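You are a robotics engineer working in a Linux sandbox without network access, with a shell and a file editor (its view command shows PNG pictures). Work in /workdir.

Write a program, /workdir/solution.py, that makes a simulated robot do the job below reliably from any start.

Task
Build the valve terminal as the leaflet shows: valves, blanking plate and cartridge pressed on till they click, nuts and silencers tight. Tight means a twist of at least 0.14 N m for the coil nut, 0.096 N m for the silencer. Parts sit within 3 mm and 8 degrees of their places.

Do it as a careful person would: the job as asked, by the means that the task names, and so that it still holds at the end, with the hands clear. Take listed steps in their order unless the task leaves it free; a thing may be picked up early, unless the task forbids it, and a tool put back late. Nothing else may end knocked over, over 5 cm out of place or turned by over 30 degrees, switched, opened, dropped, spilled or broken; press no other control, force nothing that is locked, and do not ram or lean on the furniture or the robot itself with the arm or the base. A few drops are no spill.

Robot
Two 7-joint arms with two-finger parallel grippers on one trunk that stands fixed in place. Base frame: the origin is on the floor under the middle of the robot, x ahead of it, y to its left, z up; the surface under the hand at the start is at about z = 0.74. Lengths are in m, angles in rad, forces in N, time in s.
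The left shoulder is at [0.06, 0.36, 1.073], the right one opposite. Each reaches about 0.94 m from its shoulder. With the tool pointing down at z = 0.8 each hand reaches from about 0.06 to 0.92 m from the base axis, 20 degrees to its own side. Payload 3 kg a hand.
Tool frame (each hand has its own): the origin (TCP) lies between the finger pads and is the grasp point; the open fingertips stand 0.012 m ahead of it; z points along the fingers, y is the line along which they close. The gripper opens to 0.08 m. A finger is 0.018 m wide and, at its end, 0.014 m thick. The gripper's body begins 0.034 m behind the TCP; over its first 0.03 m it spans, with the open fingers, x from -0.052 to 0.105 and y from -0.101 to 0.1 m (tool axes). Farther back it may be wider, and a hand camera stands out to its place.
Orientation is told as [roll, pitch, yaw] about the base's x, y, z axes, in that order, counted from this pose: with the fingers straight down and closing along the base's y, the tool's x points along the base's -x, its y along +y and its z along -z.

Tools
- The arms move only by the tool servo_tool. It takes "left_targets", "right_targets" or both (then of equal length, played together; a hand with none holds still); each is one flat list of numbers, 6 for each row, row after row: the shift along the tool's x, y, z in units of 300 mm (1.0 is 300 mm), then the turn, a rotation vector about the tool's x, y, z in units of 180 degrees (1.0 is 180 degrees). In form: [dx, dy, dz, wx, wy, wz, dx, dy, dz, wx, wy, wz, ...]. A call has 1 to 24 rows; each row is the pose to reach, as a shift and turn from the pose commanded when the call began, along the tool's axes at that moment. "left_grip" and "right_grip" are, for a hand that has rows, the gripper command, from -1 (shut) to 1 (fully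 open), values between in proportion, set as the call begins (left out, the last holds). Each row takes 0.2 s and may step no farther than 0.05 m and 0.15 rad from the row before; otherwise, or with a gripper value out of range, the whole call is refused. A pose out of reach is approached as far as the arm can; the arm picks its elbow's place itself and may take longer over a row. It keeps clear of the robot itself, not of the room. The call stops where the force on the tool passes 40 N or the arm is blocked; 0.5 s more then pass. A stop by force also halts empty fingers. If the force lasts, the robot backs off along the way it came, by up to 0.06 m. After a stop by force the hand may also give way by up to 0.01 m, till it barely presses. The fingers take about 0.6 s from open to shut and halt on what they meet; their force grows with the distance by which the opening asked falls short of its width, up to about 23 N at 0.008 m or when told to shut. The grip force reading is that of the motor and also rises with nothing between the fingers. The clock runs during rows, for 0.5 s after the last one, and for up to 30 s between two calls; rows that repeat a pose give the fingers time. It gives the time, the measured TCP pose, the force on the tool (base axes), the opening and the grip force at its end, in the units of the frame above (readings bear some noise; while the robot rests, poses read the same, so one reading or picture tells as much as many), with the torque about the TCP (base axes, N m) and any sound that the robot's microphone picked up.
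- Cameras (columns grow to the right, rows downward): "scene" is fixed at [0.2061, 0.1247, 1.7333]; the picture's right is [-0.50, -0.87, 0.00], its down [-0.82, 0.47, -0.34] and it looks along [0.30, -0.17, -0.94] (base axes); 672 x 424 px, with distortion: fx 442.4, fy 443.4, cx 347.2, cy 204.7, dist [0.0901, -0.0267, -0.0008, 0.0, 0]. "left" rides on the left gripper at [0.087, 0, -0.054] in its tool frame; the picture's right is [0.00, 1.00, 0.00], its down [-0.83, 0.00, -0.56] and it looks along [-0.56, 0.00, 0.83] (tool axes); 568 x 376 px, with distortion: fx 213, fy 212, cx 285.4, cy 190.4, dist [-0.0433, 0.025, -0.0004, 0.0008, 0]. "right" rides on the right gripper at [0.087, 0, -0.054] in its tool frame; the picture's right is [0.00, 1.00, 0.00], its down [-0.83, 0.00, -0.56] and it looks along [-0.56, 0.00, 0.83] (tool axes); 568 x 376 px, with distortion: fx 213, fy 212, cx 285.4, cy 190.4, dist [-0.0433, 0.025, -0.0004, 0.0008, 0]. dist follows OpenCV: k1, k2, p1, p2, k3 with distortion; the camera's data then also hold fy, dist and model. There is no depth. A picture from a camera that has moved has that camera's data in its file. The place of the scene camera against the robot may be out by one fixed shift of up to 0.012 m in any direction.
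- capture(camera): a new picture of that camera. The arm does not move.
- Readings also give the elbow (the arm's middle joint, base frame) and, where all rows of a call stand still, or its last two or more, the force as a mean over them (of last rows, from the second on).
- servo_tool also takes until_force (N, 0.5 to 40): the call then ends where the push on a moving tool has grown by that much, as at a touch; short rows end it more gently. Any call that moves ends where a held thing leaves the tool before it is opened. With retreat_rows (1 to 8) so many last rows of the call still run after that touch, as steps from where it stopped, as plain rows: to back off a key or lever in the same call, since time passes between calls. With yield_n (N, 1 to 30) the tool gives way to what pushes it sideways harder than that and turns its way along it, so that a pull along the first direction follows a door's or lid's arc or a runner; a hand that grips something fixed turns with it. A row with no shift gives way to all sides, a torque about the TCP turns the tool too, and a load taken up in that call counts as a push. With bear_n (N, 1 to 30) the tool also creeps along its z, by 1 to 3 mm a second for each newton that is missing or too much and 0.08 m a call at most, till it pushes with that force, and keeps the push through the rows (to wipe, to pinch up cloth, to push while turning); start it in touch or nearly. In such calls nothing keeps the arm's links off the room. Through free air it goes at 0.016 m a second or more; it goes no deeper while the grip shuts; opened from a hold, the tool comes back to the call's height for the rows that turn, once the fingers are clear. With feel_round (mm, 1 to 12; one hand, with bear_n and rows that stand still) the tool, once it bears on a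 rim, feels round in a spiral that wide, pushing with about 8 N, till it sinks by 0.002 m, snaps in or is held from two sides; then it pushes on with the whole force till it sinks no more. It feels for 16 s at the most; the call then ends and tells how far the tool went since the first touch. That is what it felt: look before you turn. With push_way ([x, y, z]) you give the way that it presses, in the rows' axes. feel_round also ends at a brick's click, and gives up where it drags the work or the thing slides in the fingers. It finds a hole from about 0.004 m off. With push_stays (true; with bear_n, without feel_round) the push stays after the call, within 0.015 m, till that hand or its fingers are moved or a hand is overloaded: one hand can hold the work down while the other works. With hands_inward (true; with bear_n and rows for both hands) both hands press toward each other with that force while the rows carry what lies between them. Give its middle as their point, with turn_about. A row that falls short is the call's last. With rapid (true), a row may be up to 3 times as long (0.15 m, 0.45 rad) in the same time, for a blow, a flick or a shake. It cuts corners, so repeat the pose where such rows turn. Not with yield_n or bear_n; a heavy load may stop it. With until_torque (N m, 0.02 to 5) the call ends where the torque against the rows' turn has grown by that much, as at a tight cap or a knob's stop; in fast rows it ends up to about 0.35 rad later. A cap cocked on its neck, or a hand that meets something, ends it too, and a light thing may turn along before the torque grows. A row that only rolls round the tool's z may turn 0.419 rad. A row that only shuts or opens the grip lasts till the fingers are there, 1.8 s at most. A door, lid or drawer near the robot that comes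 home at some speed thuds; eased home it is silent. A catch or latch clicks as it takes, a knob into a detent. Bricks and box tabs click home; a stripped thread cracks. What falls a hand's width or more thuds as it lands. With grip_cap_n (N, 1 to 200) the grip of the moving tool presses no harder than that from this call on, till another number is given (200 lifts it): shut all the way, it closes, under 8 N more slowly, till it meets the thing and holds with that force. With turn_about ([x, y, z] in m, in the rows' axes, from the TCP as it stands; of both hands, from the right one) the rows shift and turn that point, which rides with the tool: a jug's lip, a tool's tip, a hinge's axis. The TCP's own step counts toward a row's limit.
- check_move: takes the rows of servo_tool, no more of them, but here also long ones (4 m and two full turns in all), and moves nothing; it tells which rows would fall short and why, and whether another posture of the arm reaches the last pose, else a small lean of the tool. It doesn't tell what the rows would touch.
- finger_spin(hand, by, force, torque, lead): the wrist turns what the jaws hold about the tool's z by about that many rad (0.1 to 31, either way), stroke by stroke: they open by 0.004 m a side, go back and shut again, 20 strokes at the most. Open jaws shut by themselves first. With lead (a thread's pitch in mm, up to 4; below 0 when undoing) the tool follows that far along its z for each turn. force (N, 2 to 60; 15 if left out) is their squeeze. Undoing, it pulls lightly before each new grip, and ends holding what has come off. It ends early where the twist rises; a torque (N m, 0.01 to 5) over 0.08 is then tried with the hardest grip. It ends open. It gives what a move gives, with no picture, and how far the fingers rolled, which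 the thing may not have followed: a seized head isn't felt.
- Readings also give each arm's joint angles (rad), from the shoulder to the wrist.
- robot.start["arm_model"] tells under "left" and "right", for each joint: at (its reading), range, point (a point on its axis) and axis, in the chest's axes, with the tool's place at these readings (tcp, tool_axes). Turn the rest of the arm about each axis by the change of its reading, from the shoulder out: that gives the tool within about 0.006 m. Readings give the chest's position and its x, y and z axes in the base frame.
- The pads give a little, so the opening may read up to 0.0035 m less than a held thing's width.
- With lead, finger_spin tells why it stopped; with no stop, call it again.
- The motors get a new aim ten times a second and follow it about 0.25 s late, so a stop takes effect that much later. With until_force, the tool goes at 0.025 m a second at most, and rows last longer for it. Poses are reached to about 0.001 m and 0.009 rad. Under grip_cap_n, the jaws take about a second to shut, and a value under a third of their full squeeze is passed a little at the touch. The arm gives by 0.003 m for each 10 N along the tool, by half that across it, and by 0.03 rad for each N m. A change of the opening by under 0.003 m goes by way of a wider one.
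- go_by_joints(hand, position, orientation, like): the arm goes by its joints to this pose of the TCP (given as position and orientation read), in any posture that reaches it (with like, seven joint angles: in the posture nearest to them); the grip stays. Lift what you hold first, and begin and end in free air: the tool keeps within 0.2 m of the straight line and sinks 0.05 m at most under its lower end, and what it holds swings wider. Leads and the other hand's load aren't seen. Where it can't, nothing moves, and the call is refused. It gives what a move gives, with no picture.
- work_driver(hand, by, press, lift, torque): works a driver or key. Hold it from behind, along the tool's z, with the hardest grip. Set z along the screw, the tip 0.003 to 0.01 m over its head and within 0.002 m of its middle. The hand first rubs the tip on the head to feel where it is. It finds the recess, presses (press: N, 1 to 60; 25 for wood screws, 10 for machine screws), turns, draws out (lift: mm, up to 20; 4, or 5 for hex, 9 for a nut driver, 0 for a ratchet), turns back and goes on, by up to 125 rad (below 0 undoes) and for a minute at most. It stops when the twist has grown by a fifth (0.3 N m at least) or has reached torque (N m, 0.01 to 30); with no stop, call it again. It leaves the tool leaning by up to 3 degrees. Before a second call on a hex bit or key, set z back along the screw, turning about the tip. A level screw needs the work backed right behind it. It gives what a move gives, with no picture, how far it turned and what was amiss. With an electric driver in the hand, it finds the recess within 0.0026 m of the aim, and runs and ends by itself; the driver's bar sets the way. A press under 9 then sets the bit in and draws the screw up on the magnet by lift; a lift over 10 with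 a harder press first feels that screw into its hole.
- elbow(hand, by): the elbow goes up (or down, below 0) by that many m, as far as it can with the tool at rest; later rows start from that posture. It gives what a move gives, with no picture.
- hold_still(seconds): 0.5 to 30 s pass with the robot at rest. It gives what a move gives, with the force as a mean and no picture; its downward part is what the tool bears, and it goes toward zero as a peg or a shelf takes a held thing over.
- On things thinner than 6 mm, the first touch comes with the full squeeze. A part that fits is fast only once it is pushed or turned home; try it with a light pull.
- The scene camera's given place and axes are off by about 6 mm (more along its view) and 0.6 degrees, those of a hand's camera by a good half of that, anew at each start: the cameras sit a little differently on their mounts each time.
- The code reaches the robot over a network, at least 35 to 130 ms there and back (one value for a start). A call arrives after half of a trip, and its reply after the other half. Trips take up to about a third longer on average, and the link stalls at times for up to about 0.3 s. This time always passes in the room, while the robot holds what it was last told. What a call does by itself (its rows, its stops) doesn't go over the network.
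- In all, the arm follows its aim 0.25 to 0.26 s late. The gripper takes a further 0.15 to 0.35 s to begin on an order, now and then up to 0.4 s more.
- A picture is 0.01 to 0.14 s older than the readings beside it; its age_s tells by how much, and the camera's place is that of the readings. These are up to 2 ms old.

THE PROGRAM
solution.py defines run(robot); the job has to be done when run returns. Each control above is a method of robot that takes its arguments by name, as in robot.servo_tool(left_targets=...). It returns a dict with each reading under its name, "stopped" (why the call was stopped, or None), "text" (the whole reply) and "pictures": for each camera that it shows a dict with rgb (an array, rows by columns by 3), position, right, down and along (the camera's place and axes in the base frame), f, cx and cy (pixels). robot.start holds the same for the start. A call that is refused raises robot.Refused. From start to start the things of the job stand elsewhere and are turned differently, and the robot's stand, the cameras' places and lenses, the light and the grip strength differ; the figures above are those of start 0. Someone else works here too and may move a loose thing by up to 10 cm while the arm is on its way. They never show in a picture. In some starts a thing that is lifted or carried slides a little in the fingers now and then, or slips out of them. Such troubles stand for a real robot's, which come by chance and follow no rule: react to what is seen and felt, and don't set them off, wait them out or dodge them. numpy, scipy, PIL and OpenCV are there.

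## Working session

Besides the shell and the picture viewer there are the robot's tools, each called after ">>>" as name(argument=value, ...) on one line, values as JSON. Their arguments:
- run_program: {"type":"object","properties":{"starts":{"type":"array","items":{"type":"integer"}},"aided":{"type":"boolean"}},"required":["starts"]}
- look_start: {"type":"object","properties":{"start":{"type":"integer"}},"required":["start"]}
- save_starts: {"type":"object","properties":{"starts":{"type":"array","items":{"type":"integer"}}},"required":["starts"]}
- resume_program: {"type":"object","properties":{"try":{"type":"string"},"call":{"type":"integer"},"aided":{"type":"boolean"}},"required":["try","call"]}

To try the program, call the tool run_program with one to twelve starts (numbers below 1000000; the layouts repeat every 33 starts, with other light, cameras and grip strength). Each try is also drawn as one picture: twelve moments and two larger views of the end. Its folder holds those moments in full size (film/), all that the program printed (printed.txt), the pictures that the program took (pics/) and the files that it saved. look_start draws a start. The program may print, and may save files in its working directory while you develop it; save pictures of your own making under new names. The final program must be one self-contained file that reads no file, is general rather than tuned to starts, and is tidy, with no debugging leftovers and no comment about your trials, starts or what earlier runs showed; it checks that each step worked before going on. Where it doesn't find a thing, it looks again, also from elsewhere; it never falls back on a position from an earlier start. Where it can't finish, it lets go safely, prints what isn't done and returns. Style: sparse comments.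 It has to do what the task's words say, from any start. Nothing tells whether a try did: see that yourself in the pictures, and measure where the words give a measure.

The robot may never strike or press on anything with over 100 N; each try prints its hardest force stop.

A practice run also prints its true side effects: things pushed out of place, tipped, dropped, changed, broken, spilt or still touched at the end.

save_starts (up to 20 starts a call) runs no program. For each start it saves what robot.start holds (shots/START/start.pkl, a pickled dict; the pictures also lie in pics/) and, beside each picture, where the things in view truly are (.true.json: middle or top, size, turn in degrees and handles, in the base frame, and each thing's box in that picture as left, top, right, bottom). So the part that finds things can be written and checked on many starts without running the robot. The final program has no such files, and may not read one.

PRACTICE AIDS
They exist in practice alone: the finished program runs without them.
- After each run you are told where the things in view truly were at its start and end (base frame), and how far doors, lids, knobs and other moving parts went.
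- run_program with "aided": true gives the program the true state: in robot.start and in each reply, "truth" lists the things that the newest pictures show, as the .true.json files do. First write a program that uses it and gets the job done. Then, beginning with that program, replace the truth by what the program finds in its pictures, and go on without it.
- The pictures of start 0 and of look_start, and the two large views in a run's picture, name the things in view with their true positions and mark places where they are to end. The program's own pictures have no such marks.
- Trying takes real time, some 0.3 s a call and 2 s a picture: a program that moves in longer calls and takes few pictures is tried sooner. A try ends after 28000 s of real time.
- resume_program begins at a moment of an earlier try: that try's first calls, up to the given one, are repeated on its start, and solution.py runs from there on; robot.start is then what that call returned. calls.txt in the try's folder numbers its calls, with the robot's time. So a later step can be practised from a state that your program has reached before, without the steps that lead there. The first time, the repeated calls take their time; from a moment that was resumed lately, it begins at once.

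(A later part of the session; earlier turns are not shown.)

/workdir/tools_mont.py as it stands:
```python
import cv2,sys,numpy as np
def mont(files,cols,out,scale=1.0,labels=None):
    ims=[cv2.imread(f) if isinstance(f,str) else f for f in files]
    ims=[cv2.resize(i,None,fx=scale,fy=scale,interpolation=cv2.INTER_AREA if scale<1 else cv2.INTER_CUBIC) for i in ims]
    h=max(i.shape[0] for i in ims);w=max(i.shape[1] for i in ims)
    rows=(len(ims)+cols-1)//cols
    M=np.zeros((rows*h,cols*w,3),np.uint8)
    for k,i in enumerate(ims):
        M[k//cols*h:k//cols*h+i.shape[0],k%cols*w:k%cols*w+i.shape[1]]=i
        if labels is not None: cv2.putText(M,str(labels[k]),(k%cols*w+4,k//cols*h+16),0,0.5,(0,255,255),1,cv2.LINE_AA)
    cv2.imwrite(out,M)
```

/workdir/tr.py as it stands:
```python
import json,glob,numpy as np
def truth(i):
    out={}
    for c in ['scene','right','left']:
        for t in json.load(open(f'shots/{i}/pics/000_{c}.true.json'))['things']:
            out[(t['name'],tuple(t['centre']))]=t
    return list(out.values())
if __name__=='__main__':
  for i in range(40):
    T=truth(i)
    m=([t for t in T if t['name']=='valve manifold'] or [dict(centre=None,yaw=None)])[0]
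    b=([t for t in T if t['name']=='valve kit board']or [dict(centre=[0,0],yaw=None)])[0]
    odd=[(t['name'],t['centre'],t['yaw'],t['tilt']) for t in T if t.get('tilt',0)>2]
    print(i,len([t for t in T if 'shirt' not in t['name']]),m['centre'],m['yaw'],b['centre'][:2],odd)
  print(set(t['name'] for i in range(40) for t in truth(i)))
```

```bash
cd /workdir; python3 -c "
from tr import *
for i in range(40):
  T=truth(i)
  m=([t for t in T if t['name']=='valve manifold'] or [None])[0]
  for t in T:
    if t['name'] in('valve kit leaflet','folded lab shirt','wash basket'): print(i,m and m['centre'],{k:v for k,v in t.items() if k!='box'})
" | head -40; python3 -c "
from tr import *
for t in truth(25): print({k:v for k,v in t.items() if k!='box'})"
```

```text
2 None {'name': 'wash basket', 'centre': [0.571, 0.385, 0.77], 'size': [0.3, 0.46, 0.06], 'yaw': 90.0, 'tilt': 0, 'foot_top_z': [0.74, 0.8]}
4 [0.491, -0.04, 0.77] {'name': 'folded lab shirt', 'centre': [0.455, -0.494, 0.769], 'size': [0.286, 0.372, 0.02], 'yaw': -89.0, 'tilt': 0, 'foot_top_z': [0.76, 0.779]}
4 [0.491, -0.04, 0.77] {'name': 'folded lab shirt', 'centre': [0.472, -0.489, 0.749], 'size': [0.286, 0.372, 0.02], 'yaw': -91.0, 'tilt': 0, 'foot_top_z': [0.736, 0.762]}
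6 [0.691, 0.01, 0.77] {'name': 'folded lab shirt', 'centre': [0.655, -0.444, 0.769], 'size': [0.286, 0.372, 0.02], 'yaw': -89.0, 'tilt': 0, 'foot_top_z': [0.76, 0.779]}
6 [0.691, 0.01, 0.77] {'name': 'folded lab shirt', 'centre': [0.672, -0.439, 0.749], 'size': [0.286, 0.372, 0.02], 'yaw': -91.0, 'tilt': 0, 'foot_top_z': [0.736, 0.762]}
8 [0.791, 0.01, 0.77] {'name': 'folded lab shirt', 'centre': [0.755, -0.444, 0.769], 'size': [0.286, 0.372, 0.02], 'yaw': -89.0, 'tilt': 0, 'foot_top_z': [0.76, 0.779]}
8 [0.791, 0.01, 0.77] {'name': 'folded lab shirt', 'centre': [0.772, -0.439, 0.749], 'size': [0.286, 0.372, 0.02], 'yaw': -91.0, 'tilt': 0, 'foot_top_z': [0.736, 0.762]}
10 [0.641, 0.06, 0.77] {'name': 'folded lab shirt', 'centre': [0.605, -0.394, 0.769], 'size': [0.286, 0.372, 0.02], 'yaw': -89.0, 'tilt': 0, 'foot_top_z': [0.76, 0.779]}
10 [0.641, 0.06, 0.77] {'name': 'folded lab shirt', 'centre': [0.622, -0.389, 0.749], 'size': [0.286, 0.372, 0.02], 'yaw': -91.0, 'tilt': 0, 'foot_top_z': [0.736, 0.762]}
12 [0.641, 0.01, 0.77] {'name': 'wash basket', 'centre': [0.671, 0.485, 0.77], 'size': [0.3, 0.46, 0.06], 'yaw': 90.0, 'tilt': 0, 'foot_top_z': [0.74, 0.8]}
13 [0.641, 0.01, 0.77] {'name': 'folded lab shirt', 'centre': [0.605, -0.444, 0.769], 'size': [0.286, 0.372, 0.02], 'yaw': -89.0, 'tilt': 0, 'foot_top_z': [0.76, 0.779]}
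15 [0.591, -0.09, 0.77] {'name': 'folded lab shirt', 'centre': [0.555, -0.544, 0.769], 'size': [0.286, 0.372, 0.02], 'yaw': -89.0, 'tilt': 0, 'foot_top_z': [0.76, 0.779]}
16 [0.641, -0.14, 0.77] {'name': 'folded lab shirt', 'centre': [0.605, -0.594, 0.769], 'size': [0.286, 0.372, 0.02], 'yaw': -89.0, 'tilt': 0, 'foot_top_z': [0.76, 0.779]}
17 None {'name': 'folded lab shirt', 'centre': [0.555, -0.544, 0.769], 'size': [0.286, 0.372, 0.02], 'yaw': -89.0, 'tilt': 0, 'foot_top_z': [0.76, 0.779]}
17 None {'name': 'folded lab shirt', 'centre': [0.572, -0.539, 0.749], 'size': [0.286, 0.372, 0.02], 'yaw': -91.0, 'tilt': 0, 'foot_top_z': [0.736, 0.762]}
18 None {'name': 'wash basket', 'centre': [0.721, 0.385, 0.77], 'size': [0.3, 0.46, 0.06], 'yaw': 90.0, 'tilt': 0, 'foot_top_z': [0.74, 0.8]}
20 [0.691, -0.09, 0.77] {'name': 'folded lab shirt', 'centre': [0.655, -0.544, 0.769], 'size': [0.286, 0.372, 0.02], 'yaw': -89.0, 'tilt': 0, 'foot_top_z': [0.76, 0.779]}
21 None {'name': 'folded lab shirt', 'centre': [0.705, -0.444, 0.769], 'size': [0.286, 0.372, 0.02], 'yaw': -89.0, 'tilt': 0, 'foot_top_z': [0.76, 0.779]}
21 None {'name': 'folded lab shirt', 'centre': [0.722, -0.439, 0.749], 'size': [0.286, 0.372, 0.02], 'yaw': -91.0, 'tilt': 0, 'foot_top_z': [0.736, 0.762]}
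22 [0.641, -0.09, 0.77] {'name': 'wash basket', 'centre': [0.671, 0.385, 0.77], 'size': [0.3, 0.46, 0.06], 'yaw': 90.0, 'tilt': 0, 'foot_top_z': [0.74, 0.8]}
24 [0.691, -0.09, 0.77] {'name': 'folded lab shirt', 'centre': [0.655, -0.544, 0.769], 'size': [0.286, 0.372, 0.02], 'yaw': -89.0, 'tilt': 0, 'foot_top_z': [0.76, 0.779]}
29 [0.591, -0.04, 0.77] {'name': 'wash basket', 'centre': [0.621, 0.435, 0.77], 'size': [0.3, 0.46, 0.06], 'yaw': 90.0, 'tilt': 0, 'foot_top_z': [0.74, 0.8]}
30 None {'name': 'wash basket', 'centre': [0.771, 0.485, 0.77], 'size': [0.3, 0.46, 0.06], 'yaw': 90.0, 'tilt': 0, 'foot_top_z': [0.74, 0.8]}
31 [0.691, 0.01, 0.77] {'name': 'folded lab shirt', 'centre': [0.655, -0.444, 0.769], 'size': [0.286, 0.372, 0.02], 'yaw': -89.0, 'tilt': 0, 'foot_top_z': [0.76, 0.779]}
34 [0.741, 0.01, 0.77] {'name': 'folded lab shirt', 'centre': [0.705, -0.444, 0.769], 'size': [0.286, 0.372, 0.02], 'yaw': -89.0, 'tilt': 0, 'foot_top_z': [0.76, 0.779]}
35 [0.541, -0.09, 0.77] {'name': 'wash basket', 'centre': [0.571, 0.385, 0.77], 'size': [0.3, 0.46, 0.06], 'yaw': 90.0, 'tilt': 0, 'foot_top_z': [0.74, 0.8]}
36 None {'name': 'wash basket', 'centre': [0.721, 0.435, 0.77], 'size': [0.3, 0.46, 0.06], 'yaw': 90.0, 'tilt': 0, 'foot_top_z': [0.74, 0.8]}
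37 None {'name': 'folded lab shirt', 'centre': [0.455, -0.494, 0.769], 'size': [0.286, 0.372, 0.02], 'yaw': -89.0, 'tilt': 0, 'foot_top_z': [0.76, 0.779]}
37 None {'name': 'folded lab shirt', 'centre': [0.472, -0.489, 0.749], 'size': [0.286, 0.372, 0.02], 'yaw': -91.0, 'tilt': 0, 'foot_top_z': [0.736, 0.762]}
37 None {'name': 'valve kit leaflet', 'centre': [0.757, -0.026, 0.873], 'size': [0.42, 0.193, 0.265], 'yaw': -90.0, 'tilt': 0, 'foot_top_z': [0.74, 1.005]}
38 None {'name': 'folded lab shirt', 'centre': [0.705, -0.544, 0.769], 'size': [0.286, 0.372, 0.02], 'yaw': -89.0, 'tilt': 0, 'foot_top_z': [0.76, 0.779]}
38 None {'name': 'folded lab shirt', 'centre': [0.722, -0.539, 0.749], 'size': [0.286, 0.372, 0.02], 'yaw': -91.0, 'tilt': 0, 'foot_top_z': [0.736, 0.762]}
{'name': 'solenoid coil', 'centre': [0.601, -0.169, 0.764], 'size': [0.026, 0.046, 0.032], 'yaw': -123.0, 'tilt': 0, 'foot_top_z': [0.748, 0.78]}
{'name': 'solenoid coil', 'centre': [0.552, -0.225, 0.764], 'size': [0.026, 0.046, 0.032], 'yaw': -82.0, 'tilt': 0, 'foot_top_z': [0.748, 0.78]}
{'name': 'solenoid coil', 'centre': [0.57, -0.101, 0.764], 'size': [0.026, 0.046, 0.032], 'yaw': -57.0, 'tilt': 0, 'foot_top_z': [0.748, 0.78]}
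{'name': 'red valve', 'centre': [0.623, 0.167, 0.781], 'size': [0.026, 0.044, 0.065], 'yaw': -178.0, 'tilt': 0, 'foot_top_z': [0.748, 0.813]}
{'name': 'yellow valve', 'centre': [0.5, 0.212, 0.781], 'size': [0.026, 0.044, 0.065], 'yaw': 47.0, 'tilt': 0, 'foot_top_z': [0.748, 0.813]}
{'name': 'green valve', 'centre': [0.563, 0.036, 0.781], 'size': [0.026, 0.044, 0.065], 'yaw': 0.0, 'tilt': 0, 'foot_top_z': [0.748, 0.813]}
{'name': 'coil nut', 'centre': [0.774, 0.246, 0.754], 'size': [0.022, 0.022, 0.012], 'yaw': 21.0, 'tilt': 0, 'foot_top_z': [0.748, 0.76]}
{'name': 'coil nut', 'centre': [0.613, -0.223, 0.754], 'size': [0.022, 0.022, 0.012], 'yaw': 24.0, 'tilt': 0, 'foot_top_z': [0.748, 0.76]}
{'name': 'coil nut', 'centre': [0.699, 0.268, 0.754], 'size': [0.022, 0.022, 0.012], 'yaw': 138.0, 'tilt': 0, 'foot_top_z': [0.748, 0.76]}
{'name': 'blanking plate', 'centre': [0.568, 0.183, 0.756], 'size': [0.026, 0.044, 0.017], 'yaw': -83.0, 'tilt': 0, 'foot_top_z': [0.748, 0.765]}
{'name': 'silencer', 'centre': [0.783, 0.114, 0.766], 'size': [0.019, 0.019, 0.037], 'yaw': -95.0, 'tilt': 0, 'foot_top_z': [0.748, 0.785]}
{'name': 'silencer', 'centre': [0.6, -0.029, 0.766], 'size': [0.019, 0.019, 0.037], 'yaw': 53.0, 'tilt': 0, 'foot_top_z': [0.748, 0.785]}
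{'name': 'supply cartridge', 'centre': [0.52, -0.155, 0.763], 'size': [0.016, 0.016, 0.031], 'yaw': 115.0, 'tilt': 0, 'foot_top_z': [0.748, 0.779]}
{'name': 'lab shirt', 'centre': [0.607, 0.491, 0.79], 'corners': [[0.527, 0.396, 0.749], [0.653, 0.373, 0.754], [0.694, 0.577, 0.812], [0.512, 0.593, 0.759]], 'top_z': 0.885}
{'name': 'valve manifold', 'centre': [0.691, 0.01, 0.77], 'size': [0.244, 0.116, 0.045], 'yaw': -90.0, 'tilt': 0, 'foot_top_z': [0.748, 0.793]}
{'name': 'valve kit board', 'centre': [0.656, 0.01, 0.748], 'size': [0.56, 0.33, 0.016], 'yaw': -90.0, 'tilt': 0, 'foot_top_z': [0.74, 0.756]}
```

```bash
cd /workdir; mkdir -p dev; cat > dev/lib0.py <<'E'
import numpy as np, cv2, pickle, time
from scipy.spatial.transform import Rotation as Rot
R0=np.diag([-1.,1.,-1.])
def rot(v): return Rot.from_rotvec(v).as_matrix()
def rv(R): return Rot.from_matrix(R).as_rotvec()
def rz(a): return rot([0,0,a])
def ry(a): return rot([0,a,0])
def rx(a): return rot([a,0,0])
class B:
    def __init__(s,robot):
        s.r=robot; s.last=robot.start; s.log=[]
        s.cmd={h:s.pose(h) for h in('left','right')}
    def pose(s,h):
        return np.array(s.last[h+'_position']),Rot.from_euler('xyz',s.last[h+'_orientation']).as_matrix()@R0
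    def call(s,name,**k):
        r=getattr(s.r,name)(**k)
        if 'left_position' in r or 'right_position' in r: s.last={**s.last,**r}
        return r
    def move(s,h,p,R=None,grip=None,step=0.04,astep=0.13,hold=0,**k):
        p0,Ra=s.cmd[h]
        if R is None: R=Ra
        p=np.array(p,float)
        d=Ra.T@(p-p0); w=rv(Ra.T@R)
        n=max(1,int(np.ceil(max(np.linalg.norm(d)/step,np.linalg.norm(w)/astep))))
        if n+hold>24:
            s.move(h,(p+p0)/2,Ra@rot(w/2),grip,step,astep,**k)
            return s.move(h,p,R,grip,step,astep,hold,**k)
        rows=[]
        for i in list(range(1,n+1))+[n]*hold: rows+=list(d*i/n/0.3)+list(w*i/n/np.pi)
        a={h+'_targets':[float(x) for x in rows]}
        if grip is not None: a[h+'_grip']=grip
        r=s.call('servo_tool',**a,**k)
        s.cmd[h]=(p,R)
        if r['stopped']:
            print('stopped',r['stopped']); s.cmd[h]=s.pose(h)
        return r
    def snap(s,h,tag=''):
        r=s.call('capture',camera=h)
        s.log.append(dict(tag=tag,cam=h,pic=r['pictures'][h],truth=r.get('truth'),pose=s.pose(h) if h!='scene' else None))
        return r
    def save(s): pickle.dump(s.log,open('log.pkl','wb'))
E
cat dev/lib0.py > solution.py; cat >> solution.py <<'E'
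def run(robot):
    b=B(robot)
    print(robot.start.get('truth'))
    r=b.move('left',[0.4,0.4,1.1]); print(r['text'], r.keys())
    # leaflet
    c=np.array([0.757,-0.026,0.873]); a=np.radians(58); n=np.array([-np.sin(a),0,np.cos(a)]); u=np.array([np.cos(a),0,np.sin(a)])
    R=ry(-np.radians(24))@R0
    b.move('right',[0.45,-0.1,1.1])
    cam=np.array([0.087,0,-0.054])
    r=b.move('right',c+n*0.27+u*0.03-R@cam,R); r=b.snap('right'); print(r['text'])
    for vv in (0.09,0.0,-0.05):
        for yy in (-0.13,0,0.13):
            r=b.move('right',c+n*0.16+u*vv+[0,yy,0]-R@cam,R); b.snap('right'); print(b.pose('right')[0]-b.cmd['right'][0],rv(b.pose('right')[1].T@R))
    b.move('right',[0.491,-0.04,0.95],R0); b.snap('right')
    b.move('right',[0.52,-0.04,0.87],R0); b.snap('right')
    b.move('right',[0.52,0.0,0.83],R0); b.snap('right')
    b.move('right',[0.52,-0.08,0.83],R0); b.snap('right')
    b.move('right',[0.45,-0.08,0.9],R0); b.snap('right')
    b.move('right',[0.45,0.08,0.9],R0); b.snap('right')
    b.move('right',[0.45,-0.2,0.9],R0); b.snap('right')
    b.save()
E
```

```text
(no output)
```

>>> run_program(starts=[4], aided=true)

```text
start 4: the program ran to its end; ended at 31 s after 36 calls; force stops 0; side effects: none; picture: runs/004_start4/film.png
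truly, at the start (base frame, m): solenoid coil middle [0.617, -0.023, 0.764], turned -176.0 degrees; solenoid coil middle [0.386, -0.191, 0.764], turned -116.0 degrees; solenoid coil middle [0.38, -0.274, 0.764], turned -123.0 degrees; red valve middle [0.395, -0.081, 0.781], turned 162.0 degrees; yellow valve middle [0.376, 0.019, 0.781], turned 96.0 degrees; green valve middle [0.296, -0.033, 0.781], turned 25.0 degrees; coil nut middle [0.316, -0.197, 0.754], turned -151.0 degrees; coil nut middle [0.441, 0.23, 0.754], turned -155.0 degrees; coil nut middle [0.524, -0.275, 0.754], turned 154.0 degrees; blanking plate middle [0.28, 0.156, 0.754], turned -80.0 degrees; silencer middle [0.301, 0.202, 0.766], turned -122.0 degrees; silencer middle [0.301, -0.284, 0.766], turned 83.0 degrees; supply cartridge middle [0.265, -0.116, 0.756], turned -115.0 degrees; valve manifold middle [0.491, -0.04, 0.77], turned -90.0 degrees; folded lab shirt middle [0.455, -0.494, 0.769], turned -89.0 degrees; folded lab shirt middle [0.472, -0.489, 0.749], turned -91.0 degrees
truly, at the end (base frame, m): solenoid coil middle [0.617, -0.023, 0.764], turned -176.0 degrees; solenoid coil middle [0.386, -0.191, 0.764], turned -116.0 degrees; solenoid coil middle [0.38, -0.274, 0.764], turned -123.0 degrees; red valve middle [0.395, -0.081, 0.781], turned 162.0 degrees; yellow valve middle [0.376, 0.019, 0.781], turned 96.0 degrees; green valve middle [0.296, -0.033, 0.781], turned 25.0 degrees; coil nut middle [0.316, -0.197, 0.754], turned -151.0 degrees; coil nut middle [0.441, 0.23, 0.754], turned -155.0 degrees; coil nut middle [0.524, -0.275, 0.754], turned 154.0 degrees; blanking plate middle [0.28, 0.156, 0.754], turned -80.0 degrees; silencer middle [0.301, 0.202, 0.766],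 turned -122.0 degrees; silencer middle [0.301, -0.284, 0.766], turned 83.0 degrees; supply cartridge middle [0.265, -0.116, 0.756], turned -115.0 degrees; valve manifold middle [0.491, -0.04, 0.77], turned -90.0 degrees; valve kit board middle [0.456, -0.04, 0.748], turned -90.0 degrees; lab shirt middle [0.407, 0.441, 0.79]
.016, 0.016, 0.031], 'yaw': -115.0, 'tilt': 0, 'foot_top_z': [0.74, 0.771]}, {'name': 'valve manifold', 'centre': [0.491, -0.04, 0.77], 'size': [0.244, 0.116, 0.045], 'yaw': -90.0, 'tilt': 0, 'foot_top_z': [0.748, 0.793]}, {'name': 'folded lab shirt', 'centre': [0.455, -0.494, 0.769], 'size': [0.286, 0.372, 0.02], 'yaw': -89.0, 'tilt': 0, 'foot_top_z': [0.76, 0.779]}, {'name': 'folded lab shirt', 'centre': [0.472, -0.489, 0.749], 'size': [0.286, 0.372, 0.02], 'yaw': -91.0, 'tilt': 0, 'foot_top_z': [0.736, 0.762]}]
time_s: 2.2
left_position: [0.4003, 0.3992, 1.1001]
left_orientation: [-0.003, 0.0, 0.0]
left_wrist_force: [0.0, 0.1, -0.5]
left_ft_torque: [0.06, -0.01, 0.0]
left_width: 0.0802
left_finger_force: 0.0
left_joint angles: [0.136, -0.693, -0.22, 2.62, -0.147, 1.204, 0.017]
left_elbow: [-0.0758, 0.3971, 1.3687]
right_position: [0.547, -0.288, 1.0711]
right_orientation: [0.0, 0.0, -0.001]
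right_wrist_force: [-0.3, -0.7, 0.0]
right_ft_torque: [-0.04, -0.02, -0.02]
right_width: 0.08
right_finger_force: 0.0
right_joint angles: [0.066, -0.164, 0.079, 2.257, 0.016, 1.049, 0.134]
right_elbow: [0.0893, -0.3526, 1.3968]
left joints allow a turn about the tool's z of: [4.538, -3.142]
chest position: [0.0001, -0.0001, 1.0732]
chest axes: [[1.0, 0.0001, -0.0001], [-0.0001, 1.0, 0.0001], [0.0001, -0.0001, 1.0]] dict_keys(['stopped', 'text', 'time_s', 'left_position', 'left_orientation', 'left_wrist_force', 'left_ft_torque', 'left_width', 'left_finger_force', 'left_joint angles', 'left_elbow', 'right_position', 'right_orientation', 'right_wrist_force', 'right_ft_torque', 'right_width', 'right_finger_force', 'right_joint angles', 'right_elbow', "left joints allow a turn about the tool's z of", 'chest position', 'chest axes', 'truth', 'pictures'])
taken
[ 3.52728063e-04 -3.00000000e-04 -6.60441663e-05] [ 2.99999912e-03 -1.87901907e-03 -2.81853072e-06]
[ 0.00025273 -0.0009     -0.00086604] [-0.00281358  0.00011915 -0.00182716]
[-0.00054727 -0.0016      0.00073396] [-0.00081176 -0.00187902 -0.00182785]
[-0.00015454 -0.0002      0.00035828] [0.00381541 0.00211824 0.00182941]
[-0.00125454 -0.001       0.00065828] [-0.00081358  0.00012098 -0.00182704]
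[-0.00055454 -0.0007     -0.00064172] [-0.00281176 -0.00188085 -0.00182598]
[-0.00035857  0.0005     -0.00063931] [2.99999888e-03 2.12097793e-03 3.18146928e-06]
[ 1.04142506e-03  1.00000000e-04 -3.39310704e-04] [-0.00081358  0.00012098 -0.00182704]
[-0.00075857 -0.0012      0.00026069] [-0.00281176 -0.00188085 -0.00182598]
```

```bash
cd /workdir; ls -R runs/004_start4 | head -80; cat runs/004_start4/calls.txt | cut -c1-200| head; python3 -c "
from tools_mont import *
import glob
f=sorted(glob.glob('runs/004_start4/pics/*right.png'));print(f)
mont(f[1:2],1,'tmp/m.png',3.0)
"
```

```text
runs/004_start4:
calls.txt
film
film.png
log.pkl
pics
printed.txt
solution.py

runs/004_start4/film:
00_0s.png
01_6s.png
02_6s.png
03_13s.png
04_13s.png
05_18s.png
06_18s.png
07_24s.png
08_24s.png
09_29s.png
10_29s.png
11_31s.png

runs/004_start4/pics:
000_left.json
000_left.png
000_right.json
000_right.png
000_scene.json
000_scene.png
005_right.json
005_right.png
007_right.json
007_right.png
009_right.json
009_right.png
011_right.json
011_right.png
014_right.json
014_right.png
016_right.json
016_right.png
018_right.json
018_right.png
020_right.json
020_right.png
023_right.json
023_right.png
025_right.json
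025_right.png
027_right.json
027_right.png
030_right.json
030_right.png
032_right.json
032_right.png
034_right.json
034_right.png
036_right.json
036_right.png
038_right.json
038_right.png
041_right.json
041_right.png
1 2.2 s servo_tool
2 4.0 s servo_tool
3 5.9 s servo_tool
4 6.0 s capture
5 7.6 s servo_tool
6 7.7 s capture
7 9.1 s servo_tool
8 9.1 s capture
9 10.5 s servo_tool
10 10.6 s capture
['runs/004_start4/pics/000_right.png', 'runs/004_start4/pics/005_right.png', 'runs/004_start4/pics/007_right.png', 'runs/004_start4/pics/009_right.png', 'runs/004_start4/pics/011_right.png', 'runs/004_start4/pics/014_right.png', 'runs/004_start4/pics/016_right.png', 'runs/004_start4/pics/018_right.png', 'runs/004_start4/pics/020_right.png', 'runs/004_start4/pics/023_right.png', 'runs/004_start4/pics/025_right.png', 'runs/004_start4/pics/027_right.png', 'runs/004_start4/pics/030_right.png', 'runs/004_start4/pics/032_right.png', 'runs/004_start4/pics/034_right.png', 'runs/004_start4/pics/036_right.png', 'runs/004_start4/pics/038_right.png', 'runs/004_start4/pics/041_right.png']
```

View /workdir/tmp/m.png

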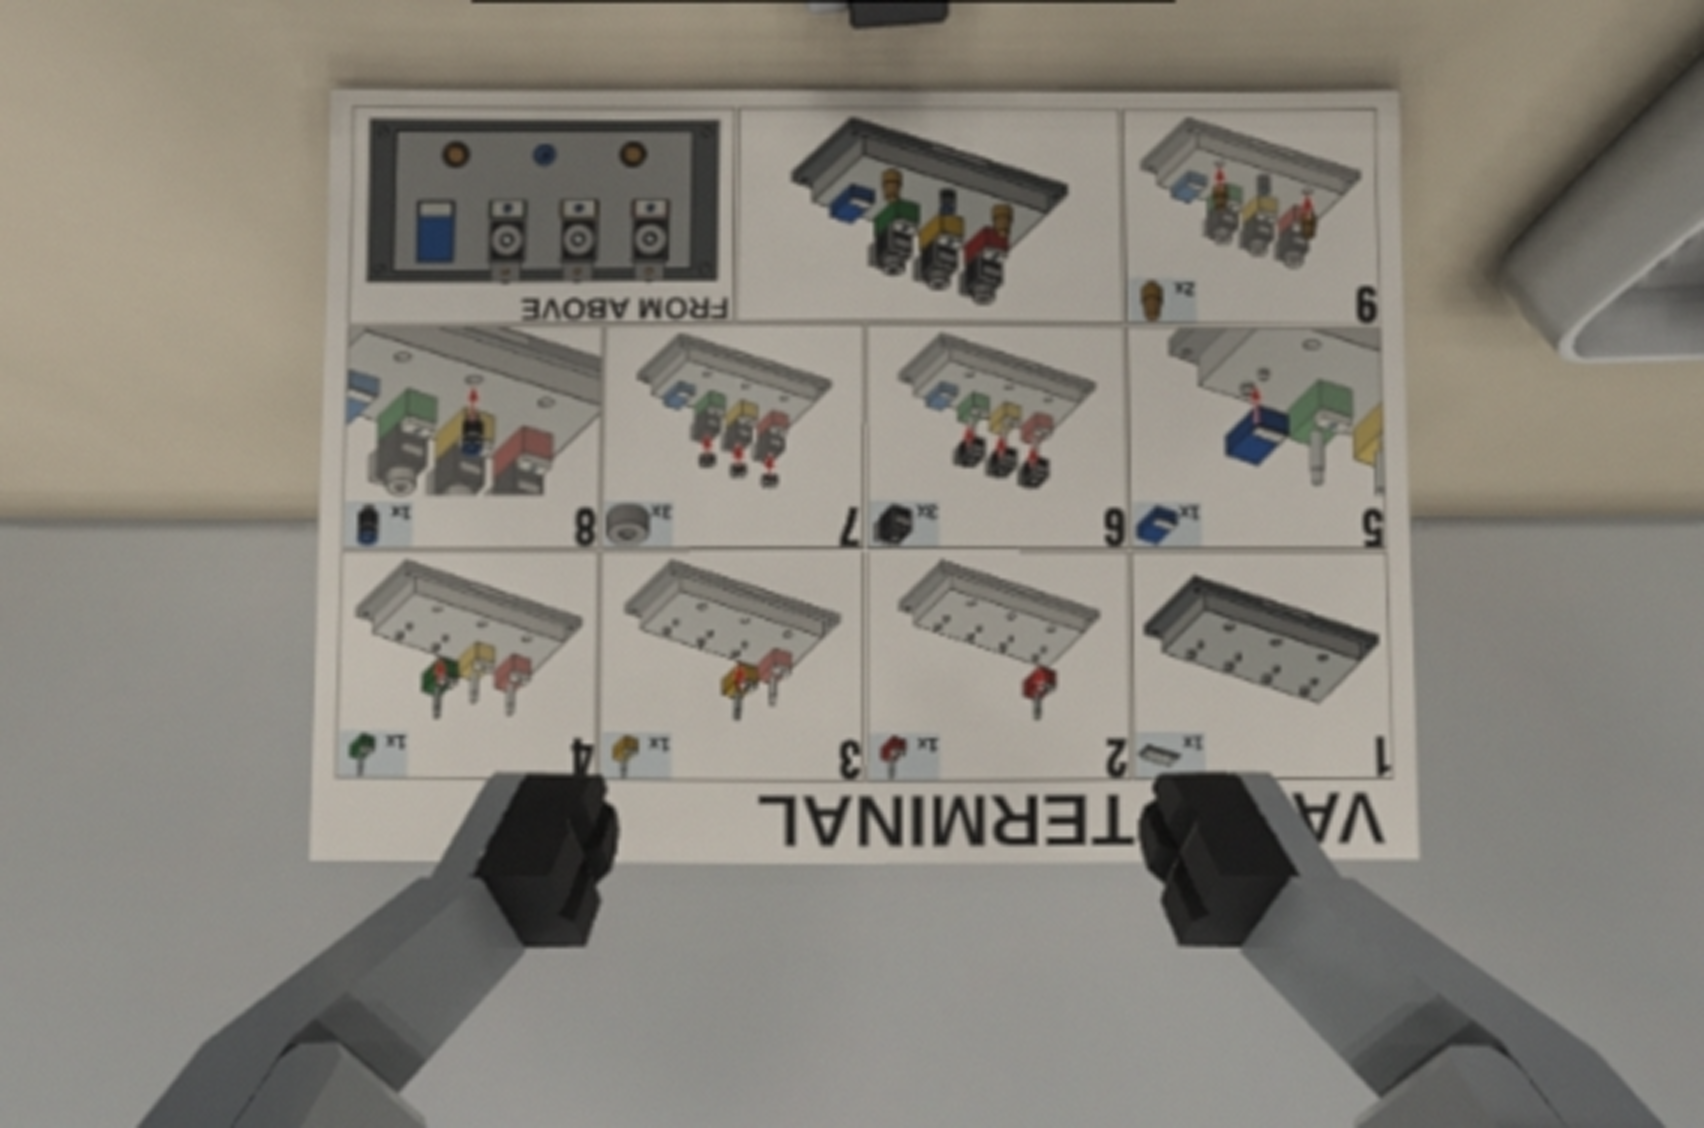

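```bash
cd /workdir; python3 -c "
from tools_mont import *
import glob
f=sorted(glob.glob('runs/004_start4/pics/*right.png'))
I=[cv2.imread(x)[::-1,::-1].copy() for x in f]
mont([I[k][110:] for k in (8,10,5,7)],2,'tmp/m.png',1.75)
mont([I[k] for k in (11,12,13,14,15,17)],2,'tmp/m2.png',1.75)
"
```

```text
(no output)
```

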